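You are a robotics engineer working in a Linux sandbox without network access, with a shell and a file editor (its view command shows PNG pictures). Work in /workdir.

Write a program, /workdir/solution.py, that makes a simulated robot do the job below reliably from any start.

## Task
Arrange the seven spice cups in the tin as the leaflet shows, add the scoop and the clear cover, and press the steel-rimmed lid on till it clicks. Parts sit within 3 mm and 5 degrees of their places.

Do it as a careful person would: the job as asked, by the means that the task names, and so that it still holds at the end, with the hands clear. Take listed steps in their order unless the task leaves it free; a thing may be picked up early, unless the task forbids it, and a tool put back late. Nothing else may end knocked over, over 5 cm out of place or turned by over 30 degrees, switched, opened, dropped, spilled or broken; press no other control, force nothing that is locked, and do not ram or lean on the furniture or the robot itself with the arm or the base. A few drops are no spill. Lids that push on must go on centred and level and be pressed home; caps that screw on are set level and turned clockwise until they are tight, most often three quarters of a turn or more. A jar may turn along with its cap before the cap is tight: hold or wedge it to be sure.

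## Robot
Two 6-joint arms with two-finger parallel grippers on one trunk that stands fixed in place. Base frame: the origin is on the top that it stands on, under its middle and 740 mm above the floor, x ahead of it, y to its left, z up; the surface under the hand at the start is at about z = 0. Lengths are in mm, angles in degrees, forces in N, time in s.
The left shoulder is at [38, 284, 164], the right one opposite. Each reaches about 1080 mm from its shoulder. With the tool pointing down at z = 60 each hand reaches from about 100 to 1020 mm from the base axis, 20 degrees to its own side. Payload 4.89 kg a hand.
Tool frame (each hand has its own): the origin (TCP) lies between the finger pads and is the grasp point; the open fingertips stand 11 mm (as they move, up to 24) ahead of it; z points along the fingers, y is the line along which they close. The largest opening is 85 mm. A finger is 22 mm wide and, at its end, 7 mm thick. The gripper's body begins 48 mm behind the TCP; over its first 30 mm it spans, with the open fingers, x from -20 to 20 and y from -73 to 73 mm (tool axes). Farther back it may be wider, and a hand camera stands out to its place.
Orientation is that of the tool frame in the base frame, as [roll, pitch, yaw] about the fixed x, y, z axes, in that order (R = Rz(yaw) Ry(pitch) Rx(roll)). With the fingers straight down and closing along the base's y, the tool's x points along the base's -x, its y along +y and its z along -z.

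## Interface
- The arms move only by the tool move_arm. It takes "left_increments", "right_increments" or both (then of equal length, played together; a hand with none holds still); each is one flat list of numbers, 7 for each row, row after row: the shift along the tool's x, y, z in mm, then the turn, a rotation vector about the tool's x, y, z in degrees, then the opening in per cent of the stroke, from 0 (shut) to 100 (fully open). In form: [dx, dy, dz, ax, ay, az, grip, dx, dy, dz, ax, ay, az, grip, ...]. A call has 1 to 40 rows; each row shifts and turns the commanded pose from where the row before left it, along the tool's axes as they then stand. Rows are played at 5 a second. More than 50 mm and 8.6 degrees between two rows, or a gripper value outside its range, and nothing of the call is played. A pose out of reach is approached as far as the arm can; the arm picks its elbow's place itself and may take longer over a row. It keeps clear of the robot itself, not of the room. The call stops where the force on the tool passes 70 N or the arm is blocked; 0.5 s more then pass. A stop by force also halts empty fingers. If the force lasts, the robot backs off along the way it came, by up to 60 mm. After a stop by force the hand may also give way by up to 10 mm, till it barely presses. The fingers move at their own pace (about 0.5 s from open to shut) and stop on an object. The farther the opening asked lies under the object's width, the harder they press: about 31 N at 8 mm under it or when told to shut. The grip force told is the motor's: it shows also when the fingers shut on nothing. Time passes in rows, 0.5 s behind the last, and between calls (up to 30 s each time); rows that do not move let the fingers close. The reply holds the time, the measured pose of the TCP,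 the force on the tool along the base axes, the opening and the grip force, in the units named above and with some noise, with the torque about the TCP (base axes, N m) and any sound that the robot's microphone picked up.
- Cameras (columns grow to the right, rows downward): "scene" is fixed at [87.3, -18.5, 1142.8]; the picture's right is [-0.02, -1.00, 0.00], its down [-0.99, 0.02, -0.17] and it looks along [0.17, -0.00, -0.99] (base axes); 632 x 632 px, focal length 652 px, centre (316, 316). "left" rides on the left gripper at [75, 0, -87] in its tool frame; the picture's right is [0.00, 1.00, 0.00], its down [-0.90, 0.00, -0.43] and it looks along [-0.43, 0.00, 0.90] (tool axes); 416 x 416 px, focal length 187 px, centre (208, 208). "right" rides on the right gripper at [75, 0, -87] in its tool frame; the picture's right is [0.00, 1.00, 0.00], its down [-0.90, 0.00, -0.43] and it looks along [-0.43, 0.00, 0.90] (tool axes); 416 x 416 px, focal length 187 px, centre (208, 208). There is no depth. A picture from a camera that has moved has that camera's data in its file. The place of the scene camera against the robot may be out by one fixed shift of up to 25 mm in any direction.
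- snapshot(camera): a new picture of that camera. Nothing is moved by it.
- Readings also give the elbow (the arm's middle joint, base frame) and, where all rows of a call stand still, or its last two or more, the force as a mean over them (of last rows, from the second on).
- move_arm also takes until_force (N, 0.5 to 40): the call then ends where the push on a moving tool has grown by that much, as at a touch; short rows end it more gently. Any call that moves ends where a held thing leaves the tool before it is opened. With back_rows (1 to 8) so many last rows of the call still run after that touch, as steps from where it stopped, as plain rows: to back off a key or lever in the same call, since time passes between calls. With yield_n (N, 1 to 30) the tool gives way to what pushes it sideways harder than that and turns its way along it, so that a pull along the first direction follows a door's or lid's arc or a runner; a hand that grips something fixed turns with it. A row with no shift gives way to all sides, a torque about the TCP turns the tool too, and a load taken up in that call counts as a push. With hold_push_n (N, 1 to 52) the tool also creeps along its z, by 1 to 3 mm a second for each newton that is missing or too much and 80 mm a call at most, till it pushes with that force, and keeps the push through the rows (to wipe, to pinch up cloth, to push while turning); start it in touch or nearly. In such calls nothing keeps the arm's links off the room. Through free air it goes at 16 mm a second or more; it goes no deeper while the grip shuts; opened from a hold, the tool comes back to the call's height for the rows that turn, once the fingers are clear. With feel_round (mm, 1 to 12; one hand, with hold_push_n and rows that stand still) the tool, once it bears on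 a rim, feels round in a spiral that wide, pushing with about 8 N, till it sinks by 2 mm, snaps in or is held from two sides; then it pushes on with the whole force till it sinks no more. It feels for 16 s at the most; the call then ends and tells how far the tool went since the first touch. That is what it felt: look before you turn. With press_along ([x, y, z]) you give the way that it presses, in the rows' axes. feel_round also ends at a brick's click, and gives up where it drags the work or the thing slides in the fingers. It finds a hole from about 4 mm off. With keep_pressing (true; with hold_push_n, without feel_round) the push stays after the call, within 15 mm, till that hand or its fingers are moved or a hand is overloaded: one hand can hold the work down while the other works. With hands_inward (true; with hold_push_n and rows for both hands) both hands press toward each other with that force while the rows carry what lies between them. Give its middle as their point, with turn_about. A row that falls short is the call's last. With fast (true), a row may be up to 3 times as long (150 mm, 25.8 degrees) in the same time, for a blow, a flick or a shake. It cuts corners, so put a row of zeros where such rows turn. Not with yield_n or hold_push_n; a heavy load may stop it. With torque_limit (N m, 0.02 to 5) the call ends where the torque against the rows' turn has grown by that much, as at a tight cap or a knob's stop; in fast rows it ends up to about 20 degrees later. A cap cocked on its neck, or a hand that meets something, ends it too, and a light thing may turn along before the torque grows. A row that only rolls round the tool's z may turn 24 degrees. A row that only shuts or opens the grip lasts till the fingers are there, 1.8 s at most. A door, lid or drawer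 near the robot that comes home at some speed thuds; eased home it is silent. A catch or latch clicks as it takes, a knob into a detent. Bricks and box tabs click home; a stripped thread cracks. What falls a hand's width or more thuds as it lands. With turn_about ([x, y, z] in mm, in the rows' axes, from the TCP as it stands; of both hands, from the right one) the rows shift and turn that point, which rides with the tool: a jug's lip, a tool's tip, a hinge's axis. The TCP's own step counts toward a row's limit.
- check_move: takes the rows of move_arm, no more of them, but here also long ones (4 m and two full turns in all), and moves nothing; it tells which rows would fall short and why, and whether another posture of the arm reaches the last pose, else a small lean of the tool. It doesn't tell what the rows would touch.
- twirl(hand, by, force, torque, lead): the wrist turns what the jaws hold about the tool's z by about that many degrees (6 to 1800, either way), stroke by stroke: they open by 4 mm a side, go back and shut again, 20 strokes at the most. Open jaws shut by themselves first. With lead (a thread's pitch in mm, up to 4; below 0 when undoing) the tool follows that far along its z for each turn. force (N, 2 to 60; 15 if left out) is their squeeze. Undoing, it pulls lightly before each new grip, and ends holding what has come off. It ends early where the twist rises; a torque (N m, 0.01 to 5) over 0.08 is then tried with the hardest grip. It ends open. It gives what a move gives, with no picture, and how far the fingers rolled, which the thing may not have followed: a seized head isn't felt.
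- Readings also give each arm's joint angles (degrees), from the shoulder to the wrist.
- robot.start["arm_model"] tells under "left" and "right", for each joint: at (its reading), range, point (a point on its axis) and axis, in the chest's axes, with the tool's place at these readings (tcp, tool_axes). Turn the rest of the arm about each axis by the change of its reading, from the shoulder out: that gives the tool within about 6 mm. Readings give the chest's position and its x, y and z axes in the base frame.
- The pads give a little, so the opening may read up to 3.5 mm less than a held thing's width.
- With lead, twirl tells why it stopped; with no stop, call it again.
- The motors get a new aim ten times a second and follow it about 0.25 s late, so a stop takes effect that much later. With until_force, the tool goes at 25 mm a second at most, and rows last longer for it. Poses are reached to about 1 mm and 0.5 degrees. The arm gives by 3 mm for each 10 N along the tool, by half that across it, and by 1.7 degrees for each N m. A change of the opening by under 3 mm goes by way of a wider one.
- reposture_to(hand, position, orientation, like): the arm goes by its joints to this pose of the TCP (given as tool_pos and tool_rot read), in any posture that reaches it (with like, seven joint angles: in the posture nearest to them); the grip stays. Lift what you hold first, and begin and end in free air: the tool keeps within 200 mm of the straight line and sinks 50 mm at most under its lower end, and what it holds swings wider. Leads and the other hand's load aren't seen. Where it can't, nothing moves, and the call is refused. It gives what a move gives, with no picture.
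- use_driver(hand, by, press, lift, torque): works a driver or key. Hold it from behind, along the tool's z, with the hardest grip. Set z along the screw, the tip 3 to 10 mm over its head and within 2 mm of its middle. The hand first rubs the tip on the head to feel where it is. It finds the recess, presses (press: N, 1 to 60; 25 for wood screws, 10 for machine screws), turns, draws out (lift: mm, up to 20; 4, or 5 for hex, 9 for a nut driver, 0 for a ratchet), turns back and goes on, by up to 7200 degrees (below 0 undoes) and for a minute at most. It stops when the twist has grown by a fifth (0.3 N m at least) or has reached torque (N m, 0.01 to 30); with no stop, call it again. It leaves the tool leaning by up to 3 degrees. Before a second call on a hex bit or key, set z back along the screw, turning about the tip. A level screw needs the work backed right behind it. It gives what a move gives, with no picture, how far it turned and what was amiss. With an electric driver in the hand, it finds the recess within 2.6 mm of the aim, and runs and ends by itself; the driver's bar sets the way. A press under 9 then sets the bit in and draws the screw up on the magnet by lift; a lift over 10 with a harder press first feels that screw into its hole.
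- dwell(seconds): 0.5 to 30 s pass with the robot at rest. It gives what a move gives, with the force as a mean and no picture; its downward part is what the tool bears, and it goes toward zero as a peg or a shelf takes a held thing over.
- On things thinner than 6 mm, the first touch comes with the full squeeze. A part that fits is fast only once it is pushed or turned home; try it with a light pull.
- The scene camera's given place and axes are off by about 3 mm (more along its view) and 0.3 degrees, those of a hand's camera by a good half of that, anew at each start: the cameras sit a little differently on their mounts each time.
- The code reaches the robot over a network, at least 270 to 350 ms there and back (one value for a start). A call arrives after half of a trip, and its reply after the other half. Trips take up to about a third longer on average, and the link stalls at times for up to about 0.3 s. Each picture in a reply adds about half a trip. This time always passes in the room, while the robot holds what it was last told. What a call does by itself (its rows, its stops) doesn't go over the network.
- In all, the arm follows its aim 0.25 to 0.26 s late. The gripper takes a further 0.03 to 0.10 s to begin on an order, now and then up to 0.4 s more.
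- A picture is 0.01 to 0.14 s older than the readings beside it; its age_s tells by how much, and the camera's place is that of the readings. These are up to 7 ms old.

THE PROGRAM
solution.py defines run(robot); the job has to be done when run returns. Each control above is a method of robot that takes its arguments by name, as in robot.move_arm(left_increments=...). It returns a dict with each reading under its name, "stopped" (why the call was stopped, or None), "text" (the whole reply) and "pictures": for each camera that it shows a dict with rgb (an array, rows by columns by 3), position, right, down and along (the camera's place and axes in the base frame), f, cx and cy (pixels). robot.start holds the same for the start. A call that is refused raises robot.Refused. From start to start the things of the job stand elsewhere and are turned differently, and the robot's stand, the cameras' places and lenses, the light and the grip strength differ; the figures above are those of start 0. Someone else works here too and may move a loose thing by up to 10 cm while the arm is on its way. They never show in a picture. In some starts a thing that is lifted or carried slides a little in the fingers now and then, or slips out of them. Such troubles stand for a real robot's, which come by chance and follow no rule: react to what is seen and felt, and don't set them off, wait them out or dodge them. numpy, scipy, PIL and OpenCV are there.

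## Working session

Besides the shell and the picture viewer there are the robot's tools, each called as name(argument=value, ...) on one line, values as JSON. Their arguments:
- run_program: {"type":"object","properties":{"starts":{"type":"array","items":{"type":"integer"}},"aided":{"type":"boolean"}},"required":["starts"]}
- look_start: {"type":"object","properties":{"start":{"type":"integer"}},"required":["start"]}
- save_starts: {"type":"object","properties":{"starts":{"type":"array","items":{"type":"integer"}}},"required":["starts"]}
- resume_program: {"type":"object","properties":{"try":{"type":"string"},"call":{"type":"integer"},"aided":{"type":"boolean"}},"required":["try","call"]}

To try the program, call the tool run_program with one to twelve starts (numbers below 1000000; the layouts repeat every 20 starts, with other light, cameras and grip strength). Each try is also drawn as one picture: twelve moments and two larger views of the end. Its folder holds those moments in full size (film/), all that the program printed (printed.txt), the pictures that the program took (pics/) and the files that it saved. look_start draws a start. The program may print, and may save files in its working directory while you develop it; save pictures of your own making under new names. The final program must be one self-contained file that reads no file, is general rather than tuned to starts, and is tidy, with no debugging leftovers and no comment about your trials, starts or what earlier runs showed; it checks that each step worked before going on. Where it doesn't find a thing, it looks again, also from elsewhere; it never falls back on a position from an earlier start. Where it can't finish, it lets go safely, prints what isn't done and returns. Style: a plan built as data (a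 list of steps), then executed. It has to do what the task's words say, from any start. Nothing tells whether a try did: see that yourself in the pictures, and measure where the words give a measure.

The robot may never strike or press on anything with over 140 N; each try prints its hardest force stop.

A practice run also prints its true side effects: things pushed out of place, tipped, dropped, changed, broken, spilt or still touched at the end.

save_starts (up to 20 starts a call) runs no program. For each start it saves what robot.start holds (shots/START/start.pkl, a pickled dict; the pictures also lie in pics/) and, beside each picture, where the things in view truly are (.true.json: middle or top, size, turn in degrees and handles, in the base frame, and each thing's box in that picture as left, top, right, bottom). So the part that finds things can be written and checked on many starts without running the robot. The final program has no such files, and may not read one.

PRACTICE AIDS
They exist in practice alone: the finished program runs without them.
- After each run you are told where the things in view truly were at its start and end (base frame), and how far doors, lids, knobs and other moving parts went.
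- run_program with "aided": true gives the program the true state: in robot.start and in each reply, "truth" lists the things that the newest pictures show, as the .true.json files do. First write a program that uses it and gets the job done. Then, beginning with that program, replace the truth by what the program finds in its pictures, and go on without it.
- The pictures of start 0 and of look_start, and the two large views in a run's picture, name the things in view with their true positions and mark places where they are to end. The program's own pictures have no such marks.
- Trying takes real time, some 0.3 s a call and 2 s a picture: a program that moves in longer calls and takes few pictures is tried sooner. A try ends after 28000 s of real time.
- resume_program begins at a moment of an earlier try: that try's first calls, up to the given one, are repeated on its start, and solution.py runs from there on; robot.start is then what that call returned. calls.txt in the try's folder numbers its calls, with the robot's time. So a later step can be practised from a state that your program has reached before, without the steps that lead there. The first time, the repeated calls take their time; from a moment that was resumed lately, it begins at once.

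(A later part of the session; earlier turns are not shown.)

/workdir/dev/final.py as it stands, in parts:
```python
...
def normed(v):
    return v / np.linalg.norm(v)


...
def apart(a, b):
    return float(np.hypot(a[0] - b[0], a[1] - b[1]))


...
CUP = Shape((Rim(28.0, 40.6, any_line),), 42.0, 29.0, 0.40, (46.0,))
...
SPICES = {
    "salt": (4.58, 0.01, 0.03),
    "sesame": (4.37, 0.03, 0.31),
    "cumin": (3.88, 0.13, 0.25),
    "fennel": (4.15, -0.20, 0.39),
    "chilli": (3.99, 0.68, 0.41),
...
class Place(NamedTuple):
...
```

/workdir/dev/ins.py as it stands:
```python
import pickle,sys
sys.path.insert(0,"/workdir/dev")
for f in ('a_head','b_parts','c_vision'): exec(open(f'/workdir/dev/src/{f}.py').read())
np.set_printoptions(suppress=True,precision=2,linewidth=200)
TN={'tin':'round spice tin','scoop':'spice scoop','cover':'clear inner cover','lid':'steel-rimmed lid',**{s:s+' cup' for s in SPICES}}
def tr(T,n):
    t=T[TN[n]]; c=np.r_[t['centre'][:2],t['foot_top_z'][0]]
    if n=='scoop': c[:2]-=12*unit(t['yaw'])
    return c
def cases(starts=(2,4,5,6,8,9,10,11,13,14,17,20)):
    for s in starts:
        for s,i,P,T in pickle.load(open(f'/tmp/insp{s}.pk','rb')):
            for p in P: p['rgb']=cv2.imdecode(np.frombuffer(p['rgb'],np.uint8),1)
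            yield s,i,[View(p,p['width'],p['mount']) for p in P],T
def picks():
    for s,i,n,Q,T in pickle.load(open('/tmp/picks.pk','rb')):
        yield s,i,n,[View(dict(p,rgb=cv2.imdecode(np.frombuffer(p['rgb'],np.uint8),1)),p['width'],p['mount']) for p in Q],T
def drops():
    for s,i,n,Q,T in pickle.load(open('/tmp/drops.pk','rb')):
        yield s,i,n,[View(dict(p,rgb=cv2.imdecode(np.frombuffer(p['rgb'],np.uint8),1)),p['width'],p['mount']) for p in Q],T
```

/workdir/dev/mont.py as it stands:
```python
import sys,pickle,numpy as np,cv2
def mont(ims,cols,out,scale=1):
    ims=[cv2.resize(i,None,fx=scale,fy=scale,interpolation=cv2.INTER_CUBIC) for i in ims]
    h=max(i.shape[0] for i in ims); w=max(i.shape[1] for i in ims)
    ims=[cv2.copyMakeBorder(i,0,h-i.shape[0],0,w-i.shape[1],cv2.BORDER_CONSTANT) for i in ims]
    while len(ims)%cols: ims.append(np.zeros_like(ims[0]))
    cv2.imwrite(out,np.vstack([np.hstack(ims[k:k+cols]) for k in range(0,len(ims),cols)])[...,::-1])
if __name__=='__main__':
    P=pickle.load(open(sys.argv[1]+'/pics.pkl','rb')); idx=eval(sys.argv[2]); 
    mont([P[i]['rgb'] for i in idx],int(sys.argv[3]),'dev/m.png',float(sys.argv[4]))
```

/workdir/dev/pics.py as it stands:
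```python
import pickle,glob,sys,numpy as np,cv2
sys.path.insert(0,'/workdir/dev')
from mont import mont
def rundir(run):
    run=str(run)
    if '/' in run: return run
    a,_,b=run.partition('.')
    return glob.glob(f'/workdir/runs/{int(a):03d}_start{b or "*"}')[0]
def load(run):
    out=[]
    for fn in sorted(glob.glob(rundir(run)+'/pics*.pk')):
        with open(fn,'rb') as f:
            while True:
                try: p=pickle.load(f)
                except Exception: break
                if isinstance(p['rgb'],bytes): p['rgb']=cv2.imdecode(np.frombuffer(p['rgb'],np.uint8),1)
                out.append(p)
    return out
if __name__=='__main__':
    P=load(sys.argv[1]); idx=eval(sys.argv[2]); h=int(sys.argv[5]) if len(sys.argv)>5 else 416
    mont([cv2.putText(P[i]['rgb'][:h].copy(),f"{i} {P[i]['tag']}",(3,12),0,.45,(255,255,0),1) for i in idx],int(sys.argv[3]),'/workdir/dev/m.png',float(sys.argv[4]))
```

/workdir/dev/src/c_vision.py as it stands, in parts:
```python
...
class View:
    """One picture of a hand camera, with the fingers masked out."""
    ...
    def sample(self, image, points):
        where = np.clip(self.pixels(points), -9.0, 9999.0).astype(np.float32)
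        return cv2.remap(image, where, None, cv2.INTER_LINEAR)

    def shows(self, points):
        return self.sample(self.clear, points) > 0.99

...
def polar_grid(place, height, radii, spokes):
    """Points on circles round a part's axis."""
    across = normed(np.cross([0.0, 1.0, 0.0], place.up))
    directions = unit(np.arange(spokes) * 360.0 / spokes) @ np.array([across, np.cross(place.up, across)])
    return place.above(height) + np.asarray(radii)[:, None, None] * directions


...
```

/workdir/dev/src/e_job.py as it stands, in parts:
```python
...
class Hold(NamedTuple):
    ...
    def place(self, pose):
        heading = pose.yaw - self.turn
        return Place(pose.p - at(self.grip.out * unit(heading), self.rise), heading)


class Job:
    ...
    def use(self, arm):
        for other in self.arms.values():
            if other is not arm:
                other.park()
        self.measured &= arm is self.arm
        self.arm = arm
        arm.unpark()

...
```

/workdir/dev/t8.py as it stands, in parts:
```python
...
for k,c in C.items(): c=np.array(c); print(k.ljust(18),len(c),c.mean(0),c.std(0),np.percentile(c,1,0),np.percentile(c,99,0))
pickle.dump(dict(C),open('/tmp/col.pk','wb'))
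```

run_program(starts=[9,16,17,14,2,4,8,11,20,1,3,5], aided=true)

```text
start 9: the program ran to its end; ended at 1297 s after 710 calls; force stops 0; side effects: none; picture: runs/026_start9/film.png
truly, at the start (base frame, mm): round spice tin middle [304.0, -54.0, 36.0], turned -90.0 degrees; salt cup middle [399.0, 126.0, 25.0], turned 90.0 degrees; turmeric cup middle [43.0, 169.0, 21.0], turned 141.0 degrees; mustard seed cup middle [399.0, 304.0, 25.0], turned 90.0 degrees; chilli cup middle [240.0, 145.0, 25.0], turned 95.0 degrees; fennel cup middle [221.0, 304.0, 25.0], turned 90.0 degrees; cumin cup middle [399.0, 215.0, 25.0], turned 90.0 degrees; sesame cup middle [310.0, 304.0, 25.0], turned 90.0 degrees; spice scoop middle [65.0, 251.0, 8.0], turned -76.0 degrees; clear inner cover middle [254.0, -287.0, 15.0], turned 91.0 degrees; steel-rimmed lid middle [462.0, -283.0, 23.0], turned 91.0 degrees; spice tin leaflet middle [590.0, 100.0, 133.0], turned -97.0 degrees; yellow dishcloth middle [440.0, 506.0, 18.0]; long maroon tray middle [362.0, -285.0, 7.0], turned -89.0 degrees; square blue tray middle [310.0, 215.0, 7.0], turned -90.0 degrees; red checked cloth middle [252.0, 520.0, 24.0]
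truly, at the end (base frame, mm): round spice tin middle [304.0, -54.0, 36.0], turned -89.0 degrees; salt cup middle [304.0, -57.0, 25.0], turned 85.0 degrees; turmeric cup middle [303.0, -115.0, 25.0], turned 137.0 degrees; mustard seed cup middle [355.0, -84.0, 25.0], turned 3.0 degrees; chilli cup middle [356.0, -24.0, 25.0], turned 56.0 degrees; fennel cup middle [303.0, 5.0, 25.0], turned 107.0 degrees; cumin cup middle [252.0, -24.0, 25.0], turned -4.0 degrees; sesame cup middle [252.0, -85.0, 25.0], turned 70.0 degrees; spice scoop middle [303.0, -56.0, 36.0], turned -90.0 degrees; clear inner cover middle [305.0, -54.0, 57.0], turned 91.0 degrees; steel-rimmed lid middle [304.0, -54.0, 79.0], turned 81.0 degrees; long maroon tray middle [362.0, -285.0, 7.0], turned -89.0 degrees; spice tin leaflet middle [590.0, 100.0, 133.0], turned -97.0 degrees; square blue tray middle [310.0, 215.0, 7.0], turned -90.0 degrees
nudge salt 1.7
aside scoop
nudge salt 2.6
nudge cumin 1.6
aside scoop
nudge salt 3.4
The tin is filled and its lid has clicked home.

start 16: the program ran to its end; ended at 1706 s after 949 calls; force stops 0; side effects: none; picture: runs/026_start16/film.png
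truly, at the start (base frame, mm): round spice tin middle [324.0, 58.0, 36.0], turned -95.0 degrees; salt cup middle [399.0, 226.0, 25.0], turned 90.0 degrees; turmeric cup middle [221.0, 315.0, 25.0], turned 90.0 degrees; mustard seed cup middle [399.0, 404.0, 25.0], turned 90.0 degrees; chilli cup middle [221.0, 226.0, 25.0], turned 90.0 degrees; fennel cup middle [163.0, 116.0, 21.0], turned 95.0 degrees; cumin cup middle [399.0, 315.0, 25.0], turned 90.0 degrees; sesame cup middle [310.0, 404.0, 25.0], turned 90.0 degrees; spice scoop middle [62.0, 273.0, 8.0], turned 105.0 degrees; clear inner cover middle [237.0, -177.0, 15.0], turned 90.0 degrees; steel-rimmed lid middle [445.0, -178.0, 23.0], turned 90.0 degrees; spice tin leaflet middle [579.0, 216.0, 133.0], turned -88.0 degrees; yellow dishcloth middle [440.0, 606.0, 18.0]; long maroon tray middle [345.0, -177.0, 7.0], turned -90.0 degrees; square blue tray middle [310.0, 315.0, 7.0], turned -90.0 degrees; red checked cloth middle [252.0, 620.0, 24.0]
truly, at the end (base frame, mm): round spice tin middle [326.0, 55.0, 36.0], turned -94.0 degrees; salt cup middle [325.0, 52.0, 25.0], turned 94.0 degrees; turmeric cup middle [326.0, -6.0, 25.0], turned 101.0 degrees; mustard seed cup middle [378.0, 25.0, 25.0], turned 37.0 degrees; chilli cup middle [377.0, 86.0, 25.0], turned 53.0 degrees; fennel cup middle [326.0, 115.0, 25.0], turned 34.0 degrees; cumin cup middle [274.0, 86.0, 25.0], turned 4.0 degrees; sesame cup middle [274.0, 26.0, 25.0], turned -117.0 degrees; spice scoop middle [397.0, 225.0, 12.0], turned 1.0 degrees; clear inner cover middle [237.0, -177.0, 15.0], turned 90.0 degrees; steel-rimmed lid middle [445.0, -178.0, 23.0], turned 90.0 degrees; spice tin leaflet middle [579.0, 216.0, 133.0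], turned -88.0 degrees; square blue tray middle [310.0, 315.0, 7.0], turned -90.0 degrees
nudge cumin 1.8
nudge cumin 1.8
nudge fennel 2.1
nudge chilli 2.0
nudge mustard seed 1.8
nudge turmeric 2.3
aside scoop
aside scoop
nudge salt 2.9
aside scoop
nudge salt 2.5
aside scoop
nudge salt 3.4
aside scoop
salt: it is not where it was
aside scoop
salt: it is not where it was
aside scoop
Not done: salt, scoop, cover, lid

start 17: the program ran to its end; ended at 1304 s after 734 calls; force stops 0; side effects: none; picture: runs/026_start17/film.png
truly, at the start (base frame, mm): round spice tin middle [159.0, -205.0, 36.0], turned 102.0 degrees; salt cup middle [400.0, -120.0, 21.0], turned 72.0 degrees; turmeric cup middle [327.0, 67.0, 25.0], turned 46.0 degrees; mustard seed cup middle [451.0, 168.0, 25.0], turned 91.0 degrees; chilli cup middle [462.0, -247.0, 21.0], turned 36.0 degrees; fennel cup middle [273.0, 166.0, 25.0], turned 91.0 degrees; cumin cup middle [440.0, 5.0, 25.0], turned -124.0 degrees; sesame cup middle [362.0, 167.0, 25.0], turned 91.0 degrees; spice scoop middle [153.0, 74.0, 8.0], turned -53.0 degrees; clear inner cover middle [296.0, -451.0, 15.0], turned 91.0 degrees; steel-rimmed lid middle [504.0, -449.0, 23.0], turned 91.0 degrees; spice tin leaflet middle [650.0, -26.0, 133.0], turned -89.0 degrees; long maroon tray middle [404.0, -450.0, 7.0], turned -89.0 degrees; square blue tray middle [363.0, 78.0, 7.0], turned -89.0 degrees
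truly, at the end (base frame, mm): round spice tin middle [226.0, -217.0, 36.0], turned 103.0 degrees; salt cup middle [226.0, -218.0, 25.0], turned 7.0 degrees; turmeric cup middle [226.0, -277.0, 25.0], turned 10.0 degrees; mustard seed cup middle [277.0, -247.0, 25.0], turned 73.0 degrees; chilli cup middle [279.0, -187.0, 25.0], turned 107.0 degrees; fennel cup middle [227.0, -156.0, 25.0], turned 7.0 degrees; cumin cup middle [175.0, -186.0, 25.0], turned -136.0 degrees; sesame cup middle [174.0, -247.0, 25.0], turned 130.0 degrees; spice scoop middle [226.0, -218.0, 36.0], turned -90.0 degrees; clear inner cover middle [226.0, -217.0, 57.0], turned 161.0 degrees; steel-rimmed lid middle [226.0, -217.0, 79.0], turned 141.0 degrees; long maroon tray middle [404.0, -450.0, 7.0], turned -89.0 degrees; square blue tray middle [363.0, 78.0, 7.0], turned -89.0 degrees
nudge sesame 2.2
nudge turmeric 1.0
nudge turmeric 0.5
nudge turmeric 0.3
nudge turmeric 0.3
The tin is filled and its lid has clicked home.

start 14: the program ran to its end; ended at 922 s after 528 calls; force stops 0; side effects: none; picture: runs/026_start14/film.png
truly, at the start (base frame, mm): round spice tin middle [401.0, -2.0, 36.0], turned 167.0 degrees; salt cup middle [449.0, 176.0, 25.0], turned 90.0 degrees; turmeric cup middle [243.0, 42.0, 21.0], turned 82.0 degrees; mustard seed cup middle [449.0, 354.0, 25.0], turned 90.0 degrees; chilli cup middle [271.0, 176.0, 25.0], turned 90.0 degrees; fennel cup middle [271.0, 354.0, 25.0], turned 90.0 degrees; cumin cup middle [449.0, 265.0, 25.0], turned 90.0 degrees; sesame cup middle [132.0, 212.0, 21.0], turned 90.0 degrees; spice scoop middle [174.0, 66.0, 8.0], turned -90.0 degrees; clear inner cover middle [303.0, -247.0, 15.0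], turned 92.0 degrees; steel-rimmed lid middle [511.0, -241.0, 23.0], turned 92.0 degrees; spice tin leaflet middle [655.0, 106.0, 133.0], turned -91.0 degrees; square blue tray middle [360.0, 265.0, 7.0], turned -90.0 degrees; stone mortar middle [700.0, -440.0, 45.0], turned -90.0 degrees; long maroon tray middle [411.0, -244.0, 7.0], turned -88.0 degrees; yellow dishcloth middle [490.0, 556.0, 18.0]
truly, at the end (base frame, mm): round spice tin middle [449.0, -34.0, 36.0], turned 165.0 degrees; salt cup middle [450.0, -35.0, 25.0], turned 65.0 degrees; turmeric cup middle [449.0, -93.0, 25.0], turned 56.0 degrees; mustard seed cup middle [501.0, -63.0, 25.0], turned 44.0 degrees; chilli cup middle [502.0, -5.0, 25.0], turned 54.0 degrees; fennel cup middle [450.0, 26.0, 25.0], turned 111.0 degrees; cumin cup middle [397.0, -4.0, 25.0], turned -3.0 degrees; sesame cup middle [398.0, -65.0, 25.0], turned 36.0 degrees; spice scoop middle [449.0, -34.0, 36.0], turned -90.0 degrees; clear inner cover middle [449.0, -34.0, 57.0], turned 122.0 degrees; steel-rimmed lid middle [449.0, -34.0, 79.0], turned 112.0 degrees; spice tin leaflet middle [655.0, 106.0, 133.0], turned -91.0 degrees; long maroon tray middle [411.0, -244.0, 7.0], turned -88.0 degrees; square blue tray middle [360.0, 265.0, 7.0], turned -90.0 degrees
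nudge salt 1.9
nudge cumin 1.6
The tin is filled and its lid has clicked home.

start 2: the program ran to its end; ended at 1782 s after 989 calls; force stops 0; side effects: none; picture: runs/026_start2/film.png
truly, at the start (base frame, mm): round spice tin middle [374.0, -4.0, 36.0], turned -93.0 degrees; salt cup middle [316.0, 262.0, 25.0], turned -141.0 degrees; turmeric cup middle [66.0, 223.0, 21.0], turned -62.0 degrees; mustard seed cup middle [449.0, 354.0, 25.0], turned 90.0 degrees; chilli cup middle [169.0, 78.0, 21.0], turned 32.0 degrees; fennel cup middle [271.0, 354.0, 25.0], turned 90.0 degrees; cumin cup middle [432.0, 212.0, 25.0], turned 168.0 degrees; sesame cup middle [360.0, 354.0, 25.0], turned 90.0 degrees; spice scoop middle [566.0, 359.0, 8.0], turned -4.0 degrees; clear inner cover middle [290.0, -255.0, 15.0], turned 92.0 degrees; steel-rimmed lid middle [498.0, -249.0, 23.0], turned 92.0 degrees; spice tin leaflet middle [664.0, 100.0, 133.0], turned -91.0 degrees; yellow dishcloth middle [490.0, 556.0, 18.0]; long maroon tray middle [398.0, -252.0, 7.0], turned -88.0 degrees; square blue tray middle [360.0, 265.0, 7.0], turned -90.0 degrees; red checked cloth middle [302.0, 570.0, 24.0]
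truly, at the end (base frame, mm): round spice tin middle [375.0, -3.0, 36.0], turned -93.0 degrees; salt cup middle [375.0, -4.0, 25.0], turned -172.0 degrees; turmeric cup middle [376.0, -64.0, 25.0], turned -69.0 degrees; mustard seed cup middle [428.0, -34.0, 25.0], turned 42.0 degrees; chilli cup middle [427.0, 28.0, 25.0], turned -10.0 degrees; fennel cup middle [376.0, 58.0, 25.0], turned 109.0 degrees; cumin cup middle [324.0, 27.0, 25.0], turned 77.0 degrees; sesame cup middle [324.0, -33.0, 25.0], turned -54.0 degrees; spice scoop middle [374.0, -1.0, 36.0], turned -90.0 degrees; clear inner cover middle [376.0, -2.0, 57.0], turned 111.0 degrees; steel-rimmed lid middle [375.0, -3.0, 79.0], turned 111.0 degrees; spice tin leaflet middle [664.0, 100.0, 133.0], turned -91.0 degrees; long maroon tray middle [398.0, -252.0, 7.0], turned -88.0 degrees; square blue tray middle [360.0, 265.0, 7.0], turned -90.0 degrees
salt: stopped in row 2 (right hand): the held thing left the tool
nudge salt 4.4
nudge sesame 1.7
cumin: stopped in row 6 (right hand): the held thing left the tool
nudge cumin 1.8
nudge turmeric 1.8
scoop: the fingers met something on the way down
scoop: the fingers met something on the way down
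aside scoop
salt: the fingers met something on the way down
aside scoop
salt: the fingers met something on the way down
aside scoop
salt: the fingers met something on the way down
aside scoop
nudge salt 3.0
cover: stopped in row 8 (right hand): the held thing left the tool
cover: stopped in row 5 (right hand): the held thing left the tool
The tin is filled and its lid has clicked home.

start 4: the program ran to its end; ended at 992 s after 558 calls; force stops 0; side effects: none; picture: runs/026_start4/film.png
truly, at the start (base frame, mm): round spice tin middle [369.0, -120.0, 36.0], turned -95.0 degrees; salt cup middle [453.0, 69.0, 25.0], turned 90.0 degrees; turmeric cup middle [276.0, 159.0, 25.0], turned 90.0 degrees; mustard seed cup middle [454.0, 247.0, 25.0], turned 90.0 degrees; chilli cup middle [275.0, 70.0, 25.0], turned 90.0 degrees; fennel cup middle [154.0, 55.0, 21.0], turned -24.0 degrees; cumin cup middle [454.0, 158.0, 25.0], turned 90.0 degrees; sesame cup middle [365.0, 247.0, 25.0], turned 90.0 degrees; spice scoop middle [574.0, 312.0, 8.0], turned -28.0 degrees; clear inner cover middle [309.0, -348.0, 15.0], turned 90.0 degrees; steel-rimmed lid middle [517.0, -347.0, 23.0], turned 90.0 degrees; spice tin leaflet middle [664.0, 57.0, 133.0], turned -91.0 degrees; square blue tray middle [365.0, 158.0, 7.0], turned -90.0 degrees; yellow dishcloth middle [490.0, 456.0, 18.0]; long maroon tray middle [417.0, -347.0, 7.0], turned -90.0 degrees; red checked cloth middle [302.0, 470.0, 24.0]
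truly, at the end (base frame, mm): round spice tin middle [371.0, -120.0, 36.0], turned -95.0 degrees; salt cup middle [370.0, -121.0, 25.0], turned 77.0 degrees; turmeric cup middle [369.0, -180.0, 25.0], turned 107.0 degrees; mustard seed cup middle [421.0, -150.0, 25.0], turned 3.0 degrees; chilli cup middle [422.0, -90.0, 25.0], turned 63.0 degrees; fennel cup middle [369.0, -60.0, 25.0], turned -4.0 degrees; cumin cup middle [318.0, -90.0, 25.0], turned -1.0 degrees; sesame cup middle [318.0, -150.0, 25.0], turned 49.0 degrees; spice scoop middle [370.0, -119.0, 36.0], turned -90.0 degrees; clear inner cover middle [371.0, -120.0, 57.0], turned 90.0 degrees; steel-rimmed lid middle [371.0, -120.0, 79.0], turned 130.0 degrees; long maroon tray middle [417.0, -347.0, 7.0], turned -90.0 degrees; square blue tray middle [365.0, 158.0, 7.0], turned -90.0 degrees; spice tin leaflet middle [664.0, 57.0, 133.0], turned -91.0 degrees
salt: it is not where it was
nudge fennel 1.8
nudge turmeric 1.6
The tin is filled and its lid has clicked home.

start 8: the program ran to its end; ended at 850 s after 494 calls; force stops 0; side effects: none; picture: runs/026_start8/film.png
truly, at the start (base frame, mm): round spice tin middle [408.0, -48.0, 36.0], turned -93.0 degrees; salt cup middle [449.0, 126.0, 25.0], turned 90.0 degrees; turmeric cup middle [271.0, 215.0, 25.0], turned 90.0 degrees; mustard seed cup middle [449.0, 304.0, 25.0], turned 90.0 degrees; chilli cup middle [162.0, 28.0, 21.0], turned 81.0 degrees; fennel cup middle [154.0, 153.0, 21.0], turned 5.0 degrees; cumin cup middle [449.0, 215.0, 25.0], turned 90.0 degrees; sesame cup middle [360.0, 304.0, 25.0], turned 90.0 degrees; spice scoop middle [554.0, 351.0, 8.0], turned -147.0 degrees; clear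 inner cover middle [293.0, -293.0, 15.0], turned 89.0 degrees; steel-rimmed lid middle [501.0, -296.0, 23.0], turned 89.0 degrees; spice tin leaflet middle [619.0, 61.0, 133.0], turned -89.0 degrees; yellow dishcloth middle [490.0, 506.0, 18.0]; long maroon tray middle [401.0, -295.0, 7.0], turned -91.0 degrees
truly, at the end (base frame, mm): round spice tin middle [410.0, -49.0, 36.0], turned -92.0 degrees; salt cup middle [410.0, -51.0, 25.0], turned 85.0 degrees; turmeric cup middle [409.0, -109.0, 25.0], turned 107.0 degrees; mustard seed cup middle [461.0, -78.0, 25.0], turned 51.0 degrees; chilli cup middle [460.0, -18.0, 25.0], turned 42.0 degrees; fennel cup middle [409.0, 10.0, 25.0], turned 19.0 degrees; cumin cup middle [358.0, -19.0, 25.0], turned -5.0 degrees; sesame cup middle [358.0, -80.0, 25.0], turned 49.0 degrees; spice scoop middle [410.0, -49.0, 36.0], turned -90.0 degrees; clear inner cover middle [410.0, -49.0, 57.0], turned 119.0 degrees; steel-rimmed lid middle [410.0, -49.0, 79.0], turned 120.0 degrees; spice tin leaflet middle [619.0, 61.0, 133.0], turned -89.0 degrees; long maroon tray middle [401.0, -295.0, 7.0], turned -91.0 degrees; square blue tray middle [360.0, 215.0, 7.0], turned -90.0 degrees
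The tin is filled and its lid has clicked home.

start 11: the program ran to its end; ended at 1467 s after 834 calls; force stops 0; side effects: none; picture: runs/026_start11/film.png
truly, at the start (base frame, mm): round spice tin middle [355.0, -35.0, 36.0], turned -92.0 degrees; salt cup middle [449.0, 126.0, 25.0], turned 90.0 degrees; turmeric cup middle [118.0, 176.0, 21.0], turned -87.0 degrees; mustard seed cup middle [449.0, 304.0, 25.0], turned 90.0 degrees; chilli cup middle [158.0, -46.0, 21.0], turned 7.0 degrees; fennel cup middle [271.0, 304.0, 25.0], turned 90.0 degrees; cumin cup middle [346.0, 197.0, 25.0], turned 149.0 degrees; sesame cup middle [360.0, 304.0, 25.0], turned 90.0 degrees; spice scoop middle [518.0, 7.0, 8.0], turned 119.0 degrees; clear inner cover middle [292.0, -310.0, 15.0], turned 90.0 degrees; steel-rimmed lid middle [500.0, -310.0, 23.0], turned 90.0 degrees; spice tin leaflet middle [655.0, 112.0, 133.0], turned -89.0 degrees; stone mortar middle [700.0, -490.0, 45.0], turned -90.0 degrees; long maroon tray middle [400.0, -310.0, 7.0], turned -90.0 degrees; lid middle [690.0, -640.0, 126.0], turned -90.0 degrees; square blue tray middle [360.0, 215.0, 7.0], turned -90.0 degrees
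truly, at the end (base frame, mm): round spice tin middle [355.0, -34.0, 36.0], turned -91.0 degrees; salt cup middle [353.0, -35.0, 25.0], turned 51.0 degrees; turmeric cup middle [354.0, -95.0, 25.0], turned -79.0 degrees; mustard seed cup middle [406.0, -64.0, 25.0], turned 51.0 degrees; chilli cup middle [406.0, -4.0, 25.0], turned -23.0 degrees; fennel cup middle [354.0, 25.0, 25.0], turned 113.0 degrees; cumin cup middle [302.0, -5.0, 25.0], turned 48.0 degrees; sesame cup middle [302.0, -64.0, 25.0], turned 70.0 degrees; spice scoop middle [353.0, -35.0, 36.0], turned -90.0 degrees; clear inner cover middle [355.0, -33.0, 57.0], turned 120.0 degrees; steel-rimmed lid middle [355.0, -34.0, 79.0], turned 120.0 degrees; square blue tray middle [360.0, 215.0, 7.0], turned -90.0 degrees; spice tin leaflet middle [655.0, 112.0, 133.0], turned -89.0 degrees; long maroon tray middle [400.0, -310.0, 7.0], turned -90.0 degrees
salt: it is not where it was
nudge sesame 1.6
nudge fennel 2.8
aside scoop
nudge salt 2.6
aside scoop
nudge salt 2.9
The tin is filled and its lid has clicked home.

start 20: the program ran to its end; ended at 905 s after 501 calls; force stops 0; side effects: none; picture: runs/026_start20/film.png
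truly, at the start (base frame, mm): round spice tin middle [335.0, -88.0, 36.0], turned -3.0 degrees; salt cup middle [449.0, 76.0, 25.0], turned 90.0 degrees; turmeric cup middle [153.0, 104.0, 21.0], turned 135.0 degrees; mustard seed cup middle [449.0, 254.0, 25.0], turned 90.0 degrees; chilli cup middle [271.0, 76.0, 25.0], turned 90.0 degrees; fennel cup middle [343.0, 169.0, 25.0], turned 38.0 degrees; cumin cup middle [449.0, 165.0, 25.0], turned 90.0 degrees; sesame cup middle [360.0, 254.0, 25.0], turned 90.0 degrees; spice scoop middle [168.0, 290.0, 8.0], turned -73.0 degrees; clear inner cover middle [289.0, -355.0, 15.0], turned 87.0 degrees; steel-rimmed lid middle [497.0, -367.0, 23.0], turned 87.0 degrees; yellow dishcloth middle [490.0, 456.0, 18.0]; spice tin leaflet middle [635.0, 33.0, 133.0], turned -89.0 degrees; stone mortar middle [700.0, -540.0, 45.0], turned -90.0 degrees; long maroon tray middle [397.0, -361.0, 7.0], turned -93.0 degrees; square blue tray middle [360.0, 165.0, 7.0], turned -90.0 degrees
truly, at the end (base frame, mm): round spice tin middle [340.0, -91.0, 36.0], turned -1.0 degrees; salt cup middle [341.0, -92.0, 25.0], turned 89.0 degrees; turmeric cup middle [340.0, -151.0, 25.0], turned 151.0 degrees; mustard seed cup middle [392.0, -119.0, 25.0], turned 0.0 degrees; chilli cup middle [390.0, -59.0, 25.0], turned 62.0 degrees; fennel cup middle [338.0, -32.0, 25.0], turned 71.0 degrees; cumin cup middle [287.0, -62.0, 25.0], turned 3.0 degrees; sesame cup middle [289.0, -121.0, 25.0], turned 51.0 degrees; spice scoop middle [341.0, -91.0, 36.0], turned -88.0 degrees; clear inner cover middle [339.0, -90.0, 57.0], turned 88.0 degrees; steel-rimmed lid middle [340.0, -91.0, 79.0], turned 129.0 degrees; spice tin leaflet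 middle [635.0, 33.0, 133.0], turned -89.0 degrees; square blue tray middle [360.0, 165.0, 7.0], turned -90.0 degrees; long maroon tray middle [397.0, -361.0, 7.0], turned -93.0 degrees
The tin is filled and its lid has clicked home.

start 1: the program ran to its end; ended at 853 s after 471 calls; force stops 0; side effects: none; picture: runs/026_start1/film.png
truly, at the start (base frame, mm): round spice tin middle [388.0, 0.0, 36.0], turned -98.0 degrees; salt cup middle [449.0, 176.0, 25.0], turned 90.0 degrees; turmeric cup middle [271.0, 265.0, 25.0], turned 90.0 degrees; mustard seed cup middle [346.0, 181.0, 25.0], turned 45.0 degrees; chilli cup middle [232.0, 31.0, 21.0], turned -75.0 degrees; fennel cup middle [271.0, 354.0, 25.0], turned 90.0 degrees; cumin cup middle [449.0, 265.0, 25.0], turned 90.0 degrees; sesame cup middle [360.0, 354.0, 25.0], turned 90.0 degrees; spice scoop middle [162.0, 120.0, 8.0], turned -115.0 degrees; clear inner cover middle [294.0, -232.0, 15.0], turned 89.0 degrees; steel-rimmed lid middle [502.0, -237.0, 23.0], turned 89.0 degrees; spice tin leaflet middle [651.0, 141.0, 133.0], turned -90.0 degrees; yellow dishcloth middle [490.0, 556.0, 18.0]; long maroon tray middle [402.0, -235.0, 7.0], turned -91.0 degrees; square blue tray middle [360.0, 265.0, 7.0], turned -90.0 degrees; red checked cloth middle [302.0, 570.0, 24.0]
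truly, at the end (base frame, mm): round spice tin middle [389.0, 1.0, 36.0], turned -98.0 degrees; salt cup middle [388.0, 1.0, 25.0], turned 84.0 degrees; turmeric cup middle [388.0, -59.0, 25.0], turned 107.0 degrees; mustard seed cup middle [440.0, -28.0, 25.0], turned -42.0 degrees; chilli cup middle [440.0, 31.0, 25.0], turned -93.0 degrees; fennel cup middle [388.0, 61.0, 25.0], turned 112.0 degrees; cumin cup middle [337.0, 31.0, 25.0], turned 1.0 degrees; sesame cup middle [337.0, -29.0, 25.0], turned -48.0 degrees; spice scoop middle [387.0, 1.0, 36.0], turned -90.0 degrees; clear inner cover middle [389.0, 1.0, 57.0], turned 109.0 degrees; steel-rimmed lid middle [389.0, 1.0, 79.0], turned 109.0 degrees; spice tin leaflet middle [651.0, 141.0, 133.0], turned -90.0 degrees; long maroon tray middle [402.0, -235.0, 7.0], turned -91.0 degrees; square blue tray middle [360.0, 265.0, 7.0], turned -90.0 degrees
nudge mustard seed 1.7
The tin is filled and its lid has clicked home.

start 3: the program ran to its end; ended at 955 s after 541 calls; force stops 0; side effects: none; picture: runs/026_start3/film.png
truly, at the start (base frame, mm): round spice tin middle [437.0, -1.0, 36.0], turned -173.0 degrees; salt cup middle [449.0, 176.0, 25.0], turned 90.0 degrees; turmeric cup middle [365.0, 241.0, 25.0], turned 39.0 degrees; mustard seed cup middle [449.0, 354.0, 25.0], turned 90.0 degrees; chilli cup middle [271.0, 176.0, 25.0], turned 90.0 degrees; fennel cup middle [282.0, 67.0, 21.0], turned -62.0 degrees; cumin cup middle [449.0, 265.0, 25.0], turned 90.0 degrees; sesame cup middle [360.0, 354.0, 25.0], turned 90.0 degrees; spice scoop middle [197.0, 124.0, 8.0], turned 42.0 degrees; clear inner cover middle [281.0, -263.0, 15.0], turned 85.0 degrees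; steel-rimmed lid middle [488.0, -282.0, 23.0], turned 85.0 degrees; spice tin leaflet middle [650.0, 110.0, 133.0], turned -90.0 degrees; long maroon tray middle [388.0, -273.0, 7.0], turned -95.0 degrees; square blue tray middle [360.0, 265.0, 7.0], turned -90.0 degrees; yellow dishcloth middle [490.0, 556.0, 18.0]; stone mortar middle [700.0, -440.0, 45.0], turned -90.0 degrees
truly, at the end (base frame, mm): round spice tin middle [435.0, -2.0, 36.0], turned -175.0 degrees; salt cup middle [435.0, -3.0, 25.0], turned 80.0 degrees; turmeric cup middle [434.0, -62.0, 25.0], turned -24.0 degrees; mustard seed cup middle [486.0, -32.0, 25.0], turned 43.0 degrees; chilli cup middle [486.0, 27.0, 25.0], turned 50.0 degrees; fennel cup middle [437.0, 58.0, 25.0], turned -33.0 degrees; cumin cup middle [385.0, 29.0, 25.0], turned -3.0 degrees; sesame cup middle [383.0, -31.0, 25.0], turned -55.0 degrees; spice scoop middle [436.0, -2.0, 36.0], turned -91.0 degrees; clear inner cover middle [435.0, -2.0, 57.0], turned 114.0 degrees; steel-rimmed lid middle [435.0, -2.0, 79.0], turned 114.0 degrees; spice tin leaflet middle [650.0, 110.0, 133.0], turned -90.0 degrees; long maroon tray middle [388.0, -273.0, 7.0], turned -95.0 degrees; square blue tray middle [360.0, 265.0, 7.0], turned -90.0 degrees
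nudge fennel 2.3
nudge turmeric 2.2
The tin is filled and its lid has clicked home.

start 5: the program ran to its end; ended at 1124 s after 613 calls; force stops 0; side effects: none; picture: runs/026_start5/film.png
truly, at the start (base frame, mm): round spice tin middle [375.0, 41.0, 36.0], turned -92.0 degrees; salt cup middle [449.0, 226.0, 25.0], turned 90.0 degrees; turmeric cup middle [161.0, 11.0, 21.0], turned -92.0 degrees; mustard seed cup middle [449.0, 404.0, 25.0], turned 90.0 degrees; chilli cup middle [344.0, 281.0, 25.0], turned -12.0 degrees; fennel cup middle [271.0, 404.0, 25.0], turned 90.0 degrees; cumin cup middle [449.0, 315.0, 25.0], turned 90.0 degrees; sesame cup middle [360.0, 404.0, 25.0], turned 90.0 degrees; spice scoop middle [141.0, 161.0, 8.0], turned 131.0 degrees; clear inner cover middle [298.0, -197.0, 15.0], turned 90.0 degrees; steel-rimmed lid middle [506.0, -197.0, 23.0], turned 90.0 degrees; spice tin leaflet middle [638.0, 195.0, 133.0], turned -90.0 degrees; yellow dishcloth middle [490.0, 606.0, 18.0]; square blue tray middle [360.0, 315.0, 7.0], turned -90.0 degrees; long maroon tray middle [406.0, -197.0, 7.0], turned -90.0 degrees; stone mortar middle [700.0, -390.0, 45.0], turned -90.0 degrees
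truly, at the end (base frame, mm): round spice tin middle [375.0, 41.0, 36.0], turned -92.0 degrees; salt cup middle [377.0, 40.0, 25.0], turned 71.0 degrees; turmeric cup middle [375.0, -18.0, 25.0], turned -109.0 degrees; mustard seed cup middle [427.0, 11.0, 25.0], turned 42.0 degrees; chilli cup middle [427.0, 71.0, 25.0], turned -50.0 degrees; fennel cup middle [377.0, 101.0, 25.0], turned 176.0 degrees; cumin cup middle [323.0, 71.0, 25.0], turned -2.0 degrees; sesame cup middle [323.0, 11.0, 25.0], turned 110.0 degrees; spice scoop middle [377.0, 40.0, 36.0], turned -90.0 degrees; clear inner cover middle [375.0, 42.0, 57.0], turned 100.0 degrees; steel-rimmed lid middle [375.0, 41.0, 79.0], turned 110.0 degrees; spice tin leaflet middle [638.0, 195.0, 133.0], turned -90.0 degrees; long maroon tray middle [406.0, -197.0, 7.0], turned -90.0 degrees; square blue tray middle [360.0, 315.0, 7.0], turned -90.0 degrees
nudge salt 1.9
nudge salt 1.8
nudge fennel 1.8
nudge fennel 1.9
The tin is filled and its lid has clicked home.
```

```bash
cd /workdir/runs; for s in 9 16 11 14; do echo "== $s"; awk '/^STEP scoop/{c++} c>=1&&/^  target/{p=1} p{print; n++} /ERR/&&p{exit}' 026_start$s/log.txt | grep -vE "pic |see |rec |circle" | cut -c1-260 | sed 's/stopped in row/sir/; s/{.until_force.: /{/' | grep -vE " 14  \[| r 1[0-9]  \[" ; done
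```

```text
== 9
  target [303.2 -64.4  62.5] shift [0. 0. 0.]
  m 681.4 r 1 {3.0} [304.1 -64.8 121.9] 90.0 w 6.8 F [0.1, 0.2, -0.7] 
  m 682.9 r 3 {3.0} [302.3 -63.2 114.2] 90.0 w 6.8 F [0.9, -0.8, 0.3] 
  m 685.4 r 8 {3.0} [302.8 -63.7  94.6] 90.0 w 6.8 F [0.0, 0.2, -0.2] 
  m 687.7 r 7 {3.0} [303.1 -64.2  78.3] 90.0 w 6.8 F [-0.3, 0.0, -1.0] 
  m 689.6 r 5 {3.0} [303.8 -63.5  66.8] 90.0 w 6.8 F [-0.2, 0.0, -0.4] 
  m 691.4 r 5 {3.0} [303.2 -64.1  61.9] 90.0 w 6.8 F [0.1, -0.3, 0.9] sir 4 (right hand): TOUCH's lin
  seated scoop [ 0.   0.3 -0.6]
  m 692.9 r 3  [303.2 -64.1  61.9] 90.0 w 6.8 F [0.1, -0.2, 0.1] 
  m 694.4 r 3  [303.2 -64.1  61.9] 90.0 w 9.1 F [-0.4, -0.7, -0.6] 
  m 696.3 r 5  [303.3 -64.9  82. ] 90.0 w 9.1 F [0.4, 0.1, -0.2] 
  m 698.4 r 6  [302.5 -65.3 149.6] -270.0 w 9.1 F [0.4, -0.9, -0.2] 
    T salt cup [303.0, -57.0, 25.0] 85.0 0
    T spice scoop [303.0, -55.0, 36.0] -90.0 0
  ERR 0.0 salt [-0.8 -2.6  0.3] sesa [-0.3 -0.5  0.3] cumi [-1.4 -0.2  0.3] fenn [-1.4 -0.7  0.1] chil [0.2 0.2 0.1] must [-0.7  0.1  0.1] turm [-0.9 -0.3  0.2] scoo [-0.6 -0.1 -0.2] 0.0
== 16
  target [325.7  45.1  62.5] shift [0. 0. 0.]
  m 1089.1 r 1 {3.0} [325.8  45.1 120.8] -89.8 w 6.9 F [0.2, -0.5, -0.6] 
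  m 1090.5 r 3 {3.0} [326.3  45.3 115.7] -89.8 w 6.9 F [-0.1, -0.4, -0.1] 
  m 1093.1 r 9 {3.0} [325.7  45.   93.7] -89.8 w 6.9 F [0.8, 1.1, -0.4] 
  m 1095.3 r 7 {3.0} [326.1  45.4  78.2] -89.8 w 6.9 F [0.0, 0.6, 0.5] 
  m 1097.1 r 5 {3.0} [326.1  44.9  67.3] -89.8 w 6.9 F [-0.3, 0.1, -0.3] 
  m 1098.7 r 5 {3.0} [326.2  45.1  62.2] -89.8 w 6.9 F [0.4, -0.2, 0.5] sir 4 (right hand): TOUCH's lin
  seated scoop [ 0.5  0.  -0.3]
  m 1100.1 r 3  [326.2  45.1  62.2] -89.8 w 6.9 F [-0.2, -0.2, 1.0] 
  m 1101.5 r 3  [326.2  45.1  62.2] -89.8 w 10.1 F [-0.3, 0.1, 1.0] 
  m 1103.4 r 5  [326.1  45.2  81.9] -89.8 w 10.1 F [0.7, 0.5, -0.1] 
  m 1105.4 r 6  [326.   45.2 150.7] -89.8 w 10.1 F [-0.8, -0.1, 0.4] 
  m 1108.4 r 8  [325.9  54.5 149.4] -87.9 w 0.2 F [1.2, 0.5, 0.1] 
    T salt cup [326.0, 52.0, 25.0] 96.0 0
    T spice scoop [326.0, 54.0, 36.0] -90.0 0
  ERR 0.0 salt [ 1.1 -3.8  2.3] sesa [-0.2  0.5  0.5] cumi [-0.6  0.7 -1.1] fenn [ 0.1  0.1 -0.7] chil [-0.8  0.4 -0.9] must [ 0.2  0.2 -1.5] turm [-0.3 -0.8 -0.2] scoo [ 0.  -1.3 -0.8] 1.0
== 11
  target [353.7 -44.7  62.5] shift [0. 0. 0.]
  m 739.4 r 1 {3.0} [353.5 -44.6 122.3] -269.8 w 6.8 F [-0.1, -0.3, -0.6] 
  m 741.0 r 4 {3.0} [354.2 -44.7 114.5] -269.8 w 6.8 F [-0.1, -0.4, 0.2] 
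  m 743.7 r 9 {3.0} [354.2 -44.8  95.3] -269.8 w 6.8 F [0.2, 1.3, 0.0] 
  m 745.9 r 7 {3.0} [353.8 -45.   78.2] -269.8 w 6.8 F [0.2, 0.0, -0.1] 
  m 747.7 r 5 {3.0} [353.7 -45.   68.3] -269.8 w 6.8 F [0.0, 0.2, 0.4] 
  m 749.4 r 5 {3.0} [353.7 -45.2  62.8] -269.8 w 6.8 F [0.7, 0.1, 0.9] sir 4 (right hand): TOUCH's lin
  seated scoop [-0.  -0.5  0.3]
  m 751.3 r 3  [353.8 -45.7  62.8] -269.8 w 6.8 F [-0.7, 0.8, 0.1] 
  m 752.8 r 3  [353.8 -45.7  62.8] -269.8 w 9.3 F [-0.6, -0.3, 0.6] 
  m 754.6 r 5  [354.  -45.   82.9] -269.8 w 9.3 F [-0.2, 0.0, 0.2] 
  m 756.7 r 6  [354.6 -45.1 150.4] -269.8 w 9.3 F [-0.9, -0.2, 0.2] 
    T spice scoop [354.0, -35.0, 36.0] -90.0 0
  ERR 0.0 salt [-2.  -1.7  0.3] sesa [-1.4  0.4  0.2] cumi [-0.5 -0.7  0.1] fenn [-0.7 -0.3  0.3] chil [-0.7  0.4  0.1] must [-0.6 -0.  -0.1] turm [-1.1 -0.4  0.3] scoo [-1.4 -0.1 -0. ] 0.5
== 14
  target [448.6 -42.2  62.5] shift [0. 0. 0.]
  m 768.5 l 1 {3.0} [448.4 -42.3 123.9] -89.9 w 6.8 F [0.9, 1.0, 0.2] 
  m 770.2 l 4 {3.0} [448.8 -42.3 114.3] -89.9 w 6.8 F [-0.8, 0.3, 0.4] 
  m 772.6 l 8 {3.0} [448.3 -42.7  92.7] -89.9 w 6.8 F [0.4, 0.3, 0.7] 
  m 774.8 l 7 {3.0} [448.2 -43.   77.3] -89.9 w 6.8 F [-0.9, 0.5, -1.0] 
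  m 776.6 l 5 {3.0} [448.3 -42.3  68.1] -89.9 w 6.8 F [1.0, 0.2, -0.2] 
  m 778.2 l 5 {3.0} [449.4 -42.1  62.8] -89.9 w 6.8 F [0.6, 0.2, 2.0] sir 4 (left hand): TOUCH's line
  seated scoop [0.8 0.1 0.3]
  m 779.6 l 3  [449.4 -42.1  62.7] -89.9 w 6.8 F [-0.5, -0.2, 0.0] 
  m 781.1 l 3  [448.9 -42.1  62.7] -89.9 w 9.9 F [-0.3, 0.1, 0.8] 
  m 782.9 l 5  [448.9 -42.   83. ] -89.9 w 9.9 F [0.4, 0.5, 0.3] 
  m 784.9 l 6  [449.3 -41.9 150.2] -89.9 w 9.9 F [0.0, -0.2, -0.1] 
    T spice scoop [449.0, -33.0, 36.0] -90.0 0
  ERR 0.0 salt [ 1.  -1.2  0.2] sesa [ 0.3 -0.8  0.5] cumi [-0.4  0.2 -0.7] fenn [ 0.5  0.4 -0.1] chil [ 0.9 -0.9 -0.8] must [-0.3  0.7 -1.5] turm [-0.3  0.8 -0.3] scoo [ 0.2  0.3 -0.8] 0.0
```

```bash
cd /workdir/runs; grep -B3 "^SETBACK the fingers met" 026_start2/log.txt | cut -c1-130 | grep -v "^--"; grep -E "T spice|T salt" 026_start2/log.txt | tail -12; echo; grep -B7 "^SETBACK it is not" 026_start16/log.txt | cut -c1-150; grep -E "^(STEP|NUDGE|ASIDE|SETBACK|  ERR|    T)" 026_start17/log.txt | awk '/NUDGE turm/{c++} c>=1' | head -20 | cut -c1-250; grep -B6 -m1 "NUDGE turm" 026_start17/log.txt | cut -c1-250
```

```text
  m 1066.0 l 6 {'until_force': 4.0} [375.8 -19.   90.4] -89.4 w 13.0 F [-0.7, 0.8, 0.0] 
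  m 1068.3 l 7 {'until_force': 4.0} [374.1 -19.2  70.2] -89.4 w 13.0 F [-0.1, 0.2, 0.3] 
  m 1069.7 l 4 {'until_force': 4.0} [374.9 -19.3  70. ] -89.4 w 13.0 F [0.1, 0.9, 0.9] stopped in row 2 (left hand): TOUCH's line
SETBACK the fingers met something on the way down
  m 1135.4 l 14 {'until_force': 4.0} [374.7 -17.6  88.9] -268.8 w 13.0 F [-0.1, -0.7, -0.8] 
  m 1137.7 l 7 {'until_force': 4.0} [374.4 -17.4  69.2] -268.8 w 13.0 F [-0.1, -0.1, 1.0] 
  m 1139.1 l 4 {'until_force': 4.0} [374.7 -17.7  68.7] -268.8 w 13.0 F [0.2, 0.2, 0.7] stopped in row 2 (left hand): TOUCH's line
SETBACK the fingers met something on the way down
    see scoop [374.5   2.1  26. ] 270.5 err [-0.3 -0.9 -2. ]
  m 1199.9 l 6 {'until_force': 4.0} [374.5 -19.8  90.2] -89.1 w 12.8 F [0.5, -0.3, -0.2] 
  m 1202.5 l 7 {'until_force': 4.0} [375.2 -20.1  70.2] -89.1 w 12.8 F [0.3, -1.2, 0.6] stopped in row 7 (left hand): TOUCH's line
SETBACK the fingers met something on the way down
  m 1260.2 r 14 {'until_force': 4.0} [374.9 -18.   91. ] -269.3 w 12.7 F [-0.8, 0.5, -0.5] 
  m 1262.4 r 7 {'until_force': 4.0} [374.5 -19.2  71.3] -269.3 w 12.7 F [-1.2, 1.1, -0.1] 
  m 1263.7 r 4 {'until_force': 4.0} [374.3 -19.2  70.2] -269.3 w 12.7 F [0.1, 0.0, 0.9] stopped in row 2 (right hand): TOUCH's lin
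SETBACK the fingers met something on the way down
  m 1303.1 r 6 {'until_force': 4.0} [375.4 -18.4  91.3] -89.0 w 12.7 F [-0.9, 0.3, 0.0] 
  m 1305.4 r 7 {'until_force': 4.0} [375.2 -18.6  70.9] -89.0 w 12.7 F [-0.2, 0.2, -0.3] 
  m 1306.7 r 4 {'until_force': 4.0} [376.5 -18.4  70. ] -89.0 w 12.7 F [-0.3, 0.1, 0.7] stopped in row 2 (right hand): TOUCH's lin
SETBACK the fingers met something on the way down
    T salt cup [375.0, -3.0, 109.0] -172.0 0
    T salt cup [377.0, -8.0, 25.0] -171.0 0
    T salt cup [375.0, -3.0, 25.0] -171.0 0
    T spice scoop [375.0, -4.0, 95.0] -90.0 2
    T salt cup [375.0, -6.0, 25.0] -172.0 0
    T spice scoop [375.0, -8.0, 36.0] -89.0 0
    T spice scoop [316.0, 261.0, 12.0] 0.0 0
    T salt cup [375.0, -3.0, 25.0] -171.0 0
    T spice scoop [377.0, -1.0, 96.0] -90.0 0
    T spice scoop [374.0, -2.0, 36.0] -90.0 0

STEP salt 12
ASIDE scoop
  choice right (0.0, 0.0, np.float64(271.0), 0.0)
  m 1636.9 r 38  [325.1  43.5 133.9] -88.5 w 12.9 F [0.2, 0.0, 1.1] 
  pic 175 approach pick salt
    rec 1 scoo 0.53 h0.49 rest 0.74
    see scoop [282.  122.4 -24. ] 290.5 err [-43.   56.4 -52. ]
SETBACK it is not where it was
--
STEP salt 13
ASIDE scoop
  choice right (180.0, 0.0, np.float64(290.5), 0.0)
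  m 1650.7 r 33  [285.5 116.7 102.4] -249.1 w 12.9 F [-0.6, 0.3, 0.7] 
  pic 176 approach pick salt
    rec 1 scoo 0.72 h0.74 rest 0.41
    see scoop [325.9  67.3  -0.8] 274.0 err [  0.9   1.3 -28.8]
SETBACK it is not where it was
NUDGE turmeric
  ERR 0.0 salt [-0.1 -1.8  0.1] sesa [-0.4 -0.2 -0.2] cumi [ 0.2  0.8 -0.6] fenn [ 1.   0.8 -0.5] chil [ 1.1 -0.5 -0.7] must [-1.1 -0.1 -0.5] turm [ 0. -0.  0.]LOST scoo [-0.5 -1.1 -1.2] 0.5
STEP turmeric 4
NUDGE turmeric
  ERR 0.0 salt [ 0.  -1.9  0.3] sesa [-0.1 -0.3  0.3] cumi [ 0.3  0.8 -0.4] fenn [1.1 0.5 0.2] chil [ 1.1 -0.5 -0.5] must [-1.1 -0.1 -0.5] turm [0. 0. 0.]LOST scoo [-0.4 -1.2 -0.8] 0.5
STEP turmeric 5
NUDGE turmeric
  ERR 0.0 salt [ 0.1 -1.7  0. ] sesa [-0.4 -0.2 -0.3] cumi [ 0.4  0.9 -0.6] fenn [ 1.1  0.8 -0.4] chil [ 1.2 -0.4 -0.7] must [-1.  -0.2 -0.6] turm [0. 0. 0.]LOST scoo [-0.4 -1.1 -1.2] 0.5
STEP turmeric 6
NUDGE turmeric
  ERR 0.0 salt [-0.  -1.8  0.4] sesa [-0.2 -0.   0.5] cumi [ 0.3  0.8 -0.2] fenn [ 1.1  0.7 -0. ] chil [ 1.  -0.5 -0.2] must [-1.2 -0.1 -0.2] turm [0. 0. 0.]LOST scoo [-0.5 -1.2 -0.7] 0.5
STEP turmeric 7
  ERR 0.0 salt [ 0.  -1.7  0.4] sesa [ 0.  -0.1  0.4] cumi [ 0.3  1.  -0.6] fenn [1.  0.8 0. ] chil [ 1.1 -0.3 -0.5] must [-1.   0.1 -0.6] turm [-0.1 -0.9 -0.2] scoo [-0.4 -1.1 -0.5] 0.5
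STEP cover 1
    T clear inner cover [226.0, -219.0, 96.0] 161.0 0
STEP lid 1
    T clear inner cover [226.0, -217.0, 57.0] 161.0 0
  ERR 0.0 salt [ 0.  -1.7  0.4] sesa [ 0.  -0.1  0.4] cumi [ 0.3  1.  -0.6] fenn [1.  0.8 0. ] chil [ 1.1 -0.3 -0.5] must [-1.   0.1 -0.6] turm [-0.1 -0.9 -0.2] scoo [-0.4 -1.1 -0.5] 0.5
STEP lid 2
    T steel-rimmed lid [227.0, -218.0, 106.0] 141.0 0
  m 891.0 l 20  [ 226.  -276.6  231.1] -66.1 w 0.1 F [0.0, 0.1, 0.1] 
  pic 109 views_from search turmeric
  m 896.7 l 20  [ 226.  -276.3  231.4] 33.8 w 0.1 F [0.3, 0.2, 0.0] 
  pic 110 views_from search turmeric
    rec 3 turm 0.81 5.6/6.1 rest 0.77
    see turmeric [ 226.5 -276.6    2.1]  err [-0.5 -0.6 -1.9]
NUDGE turmeric
```

```bash
cd /workdir/dev; cat > /tmp/a.py <<'E'
exec(open('/workdir/dev/ins.py').read())
from pics import load
import glob,itertools
rows=[]
def feat(views,place):
    points = polar_grid(place, CUP.height - 6.0, np.arange(2.0, 17.0, 2.0), 24)
    views = [view for view in views if view.shows(points).mean() > 0.5]
    if not views: return None
    view = max(views, key=lambda view: normed(view.origin - place.foot) @ place.up)
    return np.r_[np.median(view.sample(view.lab, points)[view.shows(points)], axis=0),np.median(view.sample(view.rgb, points)[view.shows(points)], axis=0)]
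for d in sorted(glob.glob('/workdir/runs/02[056]_*')):
    P=load(d); T={}
    for i,p in enumerate(P): T={**T,**p['truth']}; p['T']=T
    for tag,g in itertools.groupby(P,key=lambda p:p['tag']):
        g=list(g); w=tag.split()
        if 'DROP' in tag: continue
        if w[0]=='approach': groups=[[p] for p in g]
        elif w[1]=='inspect': groups=[g[-4:]]
        elif w[1]=='tour': groups=[g]
        else: continue
        for g in groups:
            V=[View(p,p['width'],p['mount']) for p in g]; T=g[-1]['T']
            for k,n in enumerate(SPICES):
                if TN[n] not in T or T[TN[n]]['tilt']: continue
                f=tr(T,n); intin=apart(f,tr(T,'tin'))<93
                if w[0]=='approach' and (apart(f,g[0]['pos'])>100 or intin): continue
                if w[1]=='inspect' and not intin: continue
                x=feat(V,Place(f))
                if x is not None: rows.append((k,d[-11:],w[0][:3]+w[1][:3],x))
pickle.dump(rows,open('/tmp/col.pk','wb'))
import matplotlib; matplotlib.use('Agg'); import matplotlib.pyplot as plt
fig,ax=plt.subplots(1,2,figsize=(13,6))
for k,n in enumerate(SPICES):
    X=np.array([r[3] for r in rows if r[0]==k]); L=X[:,0]+16
    ax[0].plot(X[:,1]/L,X[:,2]/L,'.',label=n,ms=3); ax[1].plot(np.log(L),X[:,2]/L,'.',ms=3)
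ax[0].legend(); plt.tight_layout(); plt.savefig('/workdir/dev/m.png',dpi=85)
E
python3 /tmp/a.py 2>&1 | tail -3
```

```text
    import matplotlib; matplotlib.use('Agg'); import matplotlib.pyplot as plt
    ^^^^^^^^^^^^^^^^^
ModuleNotFoundError: No module named 'matplotlib'
```

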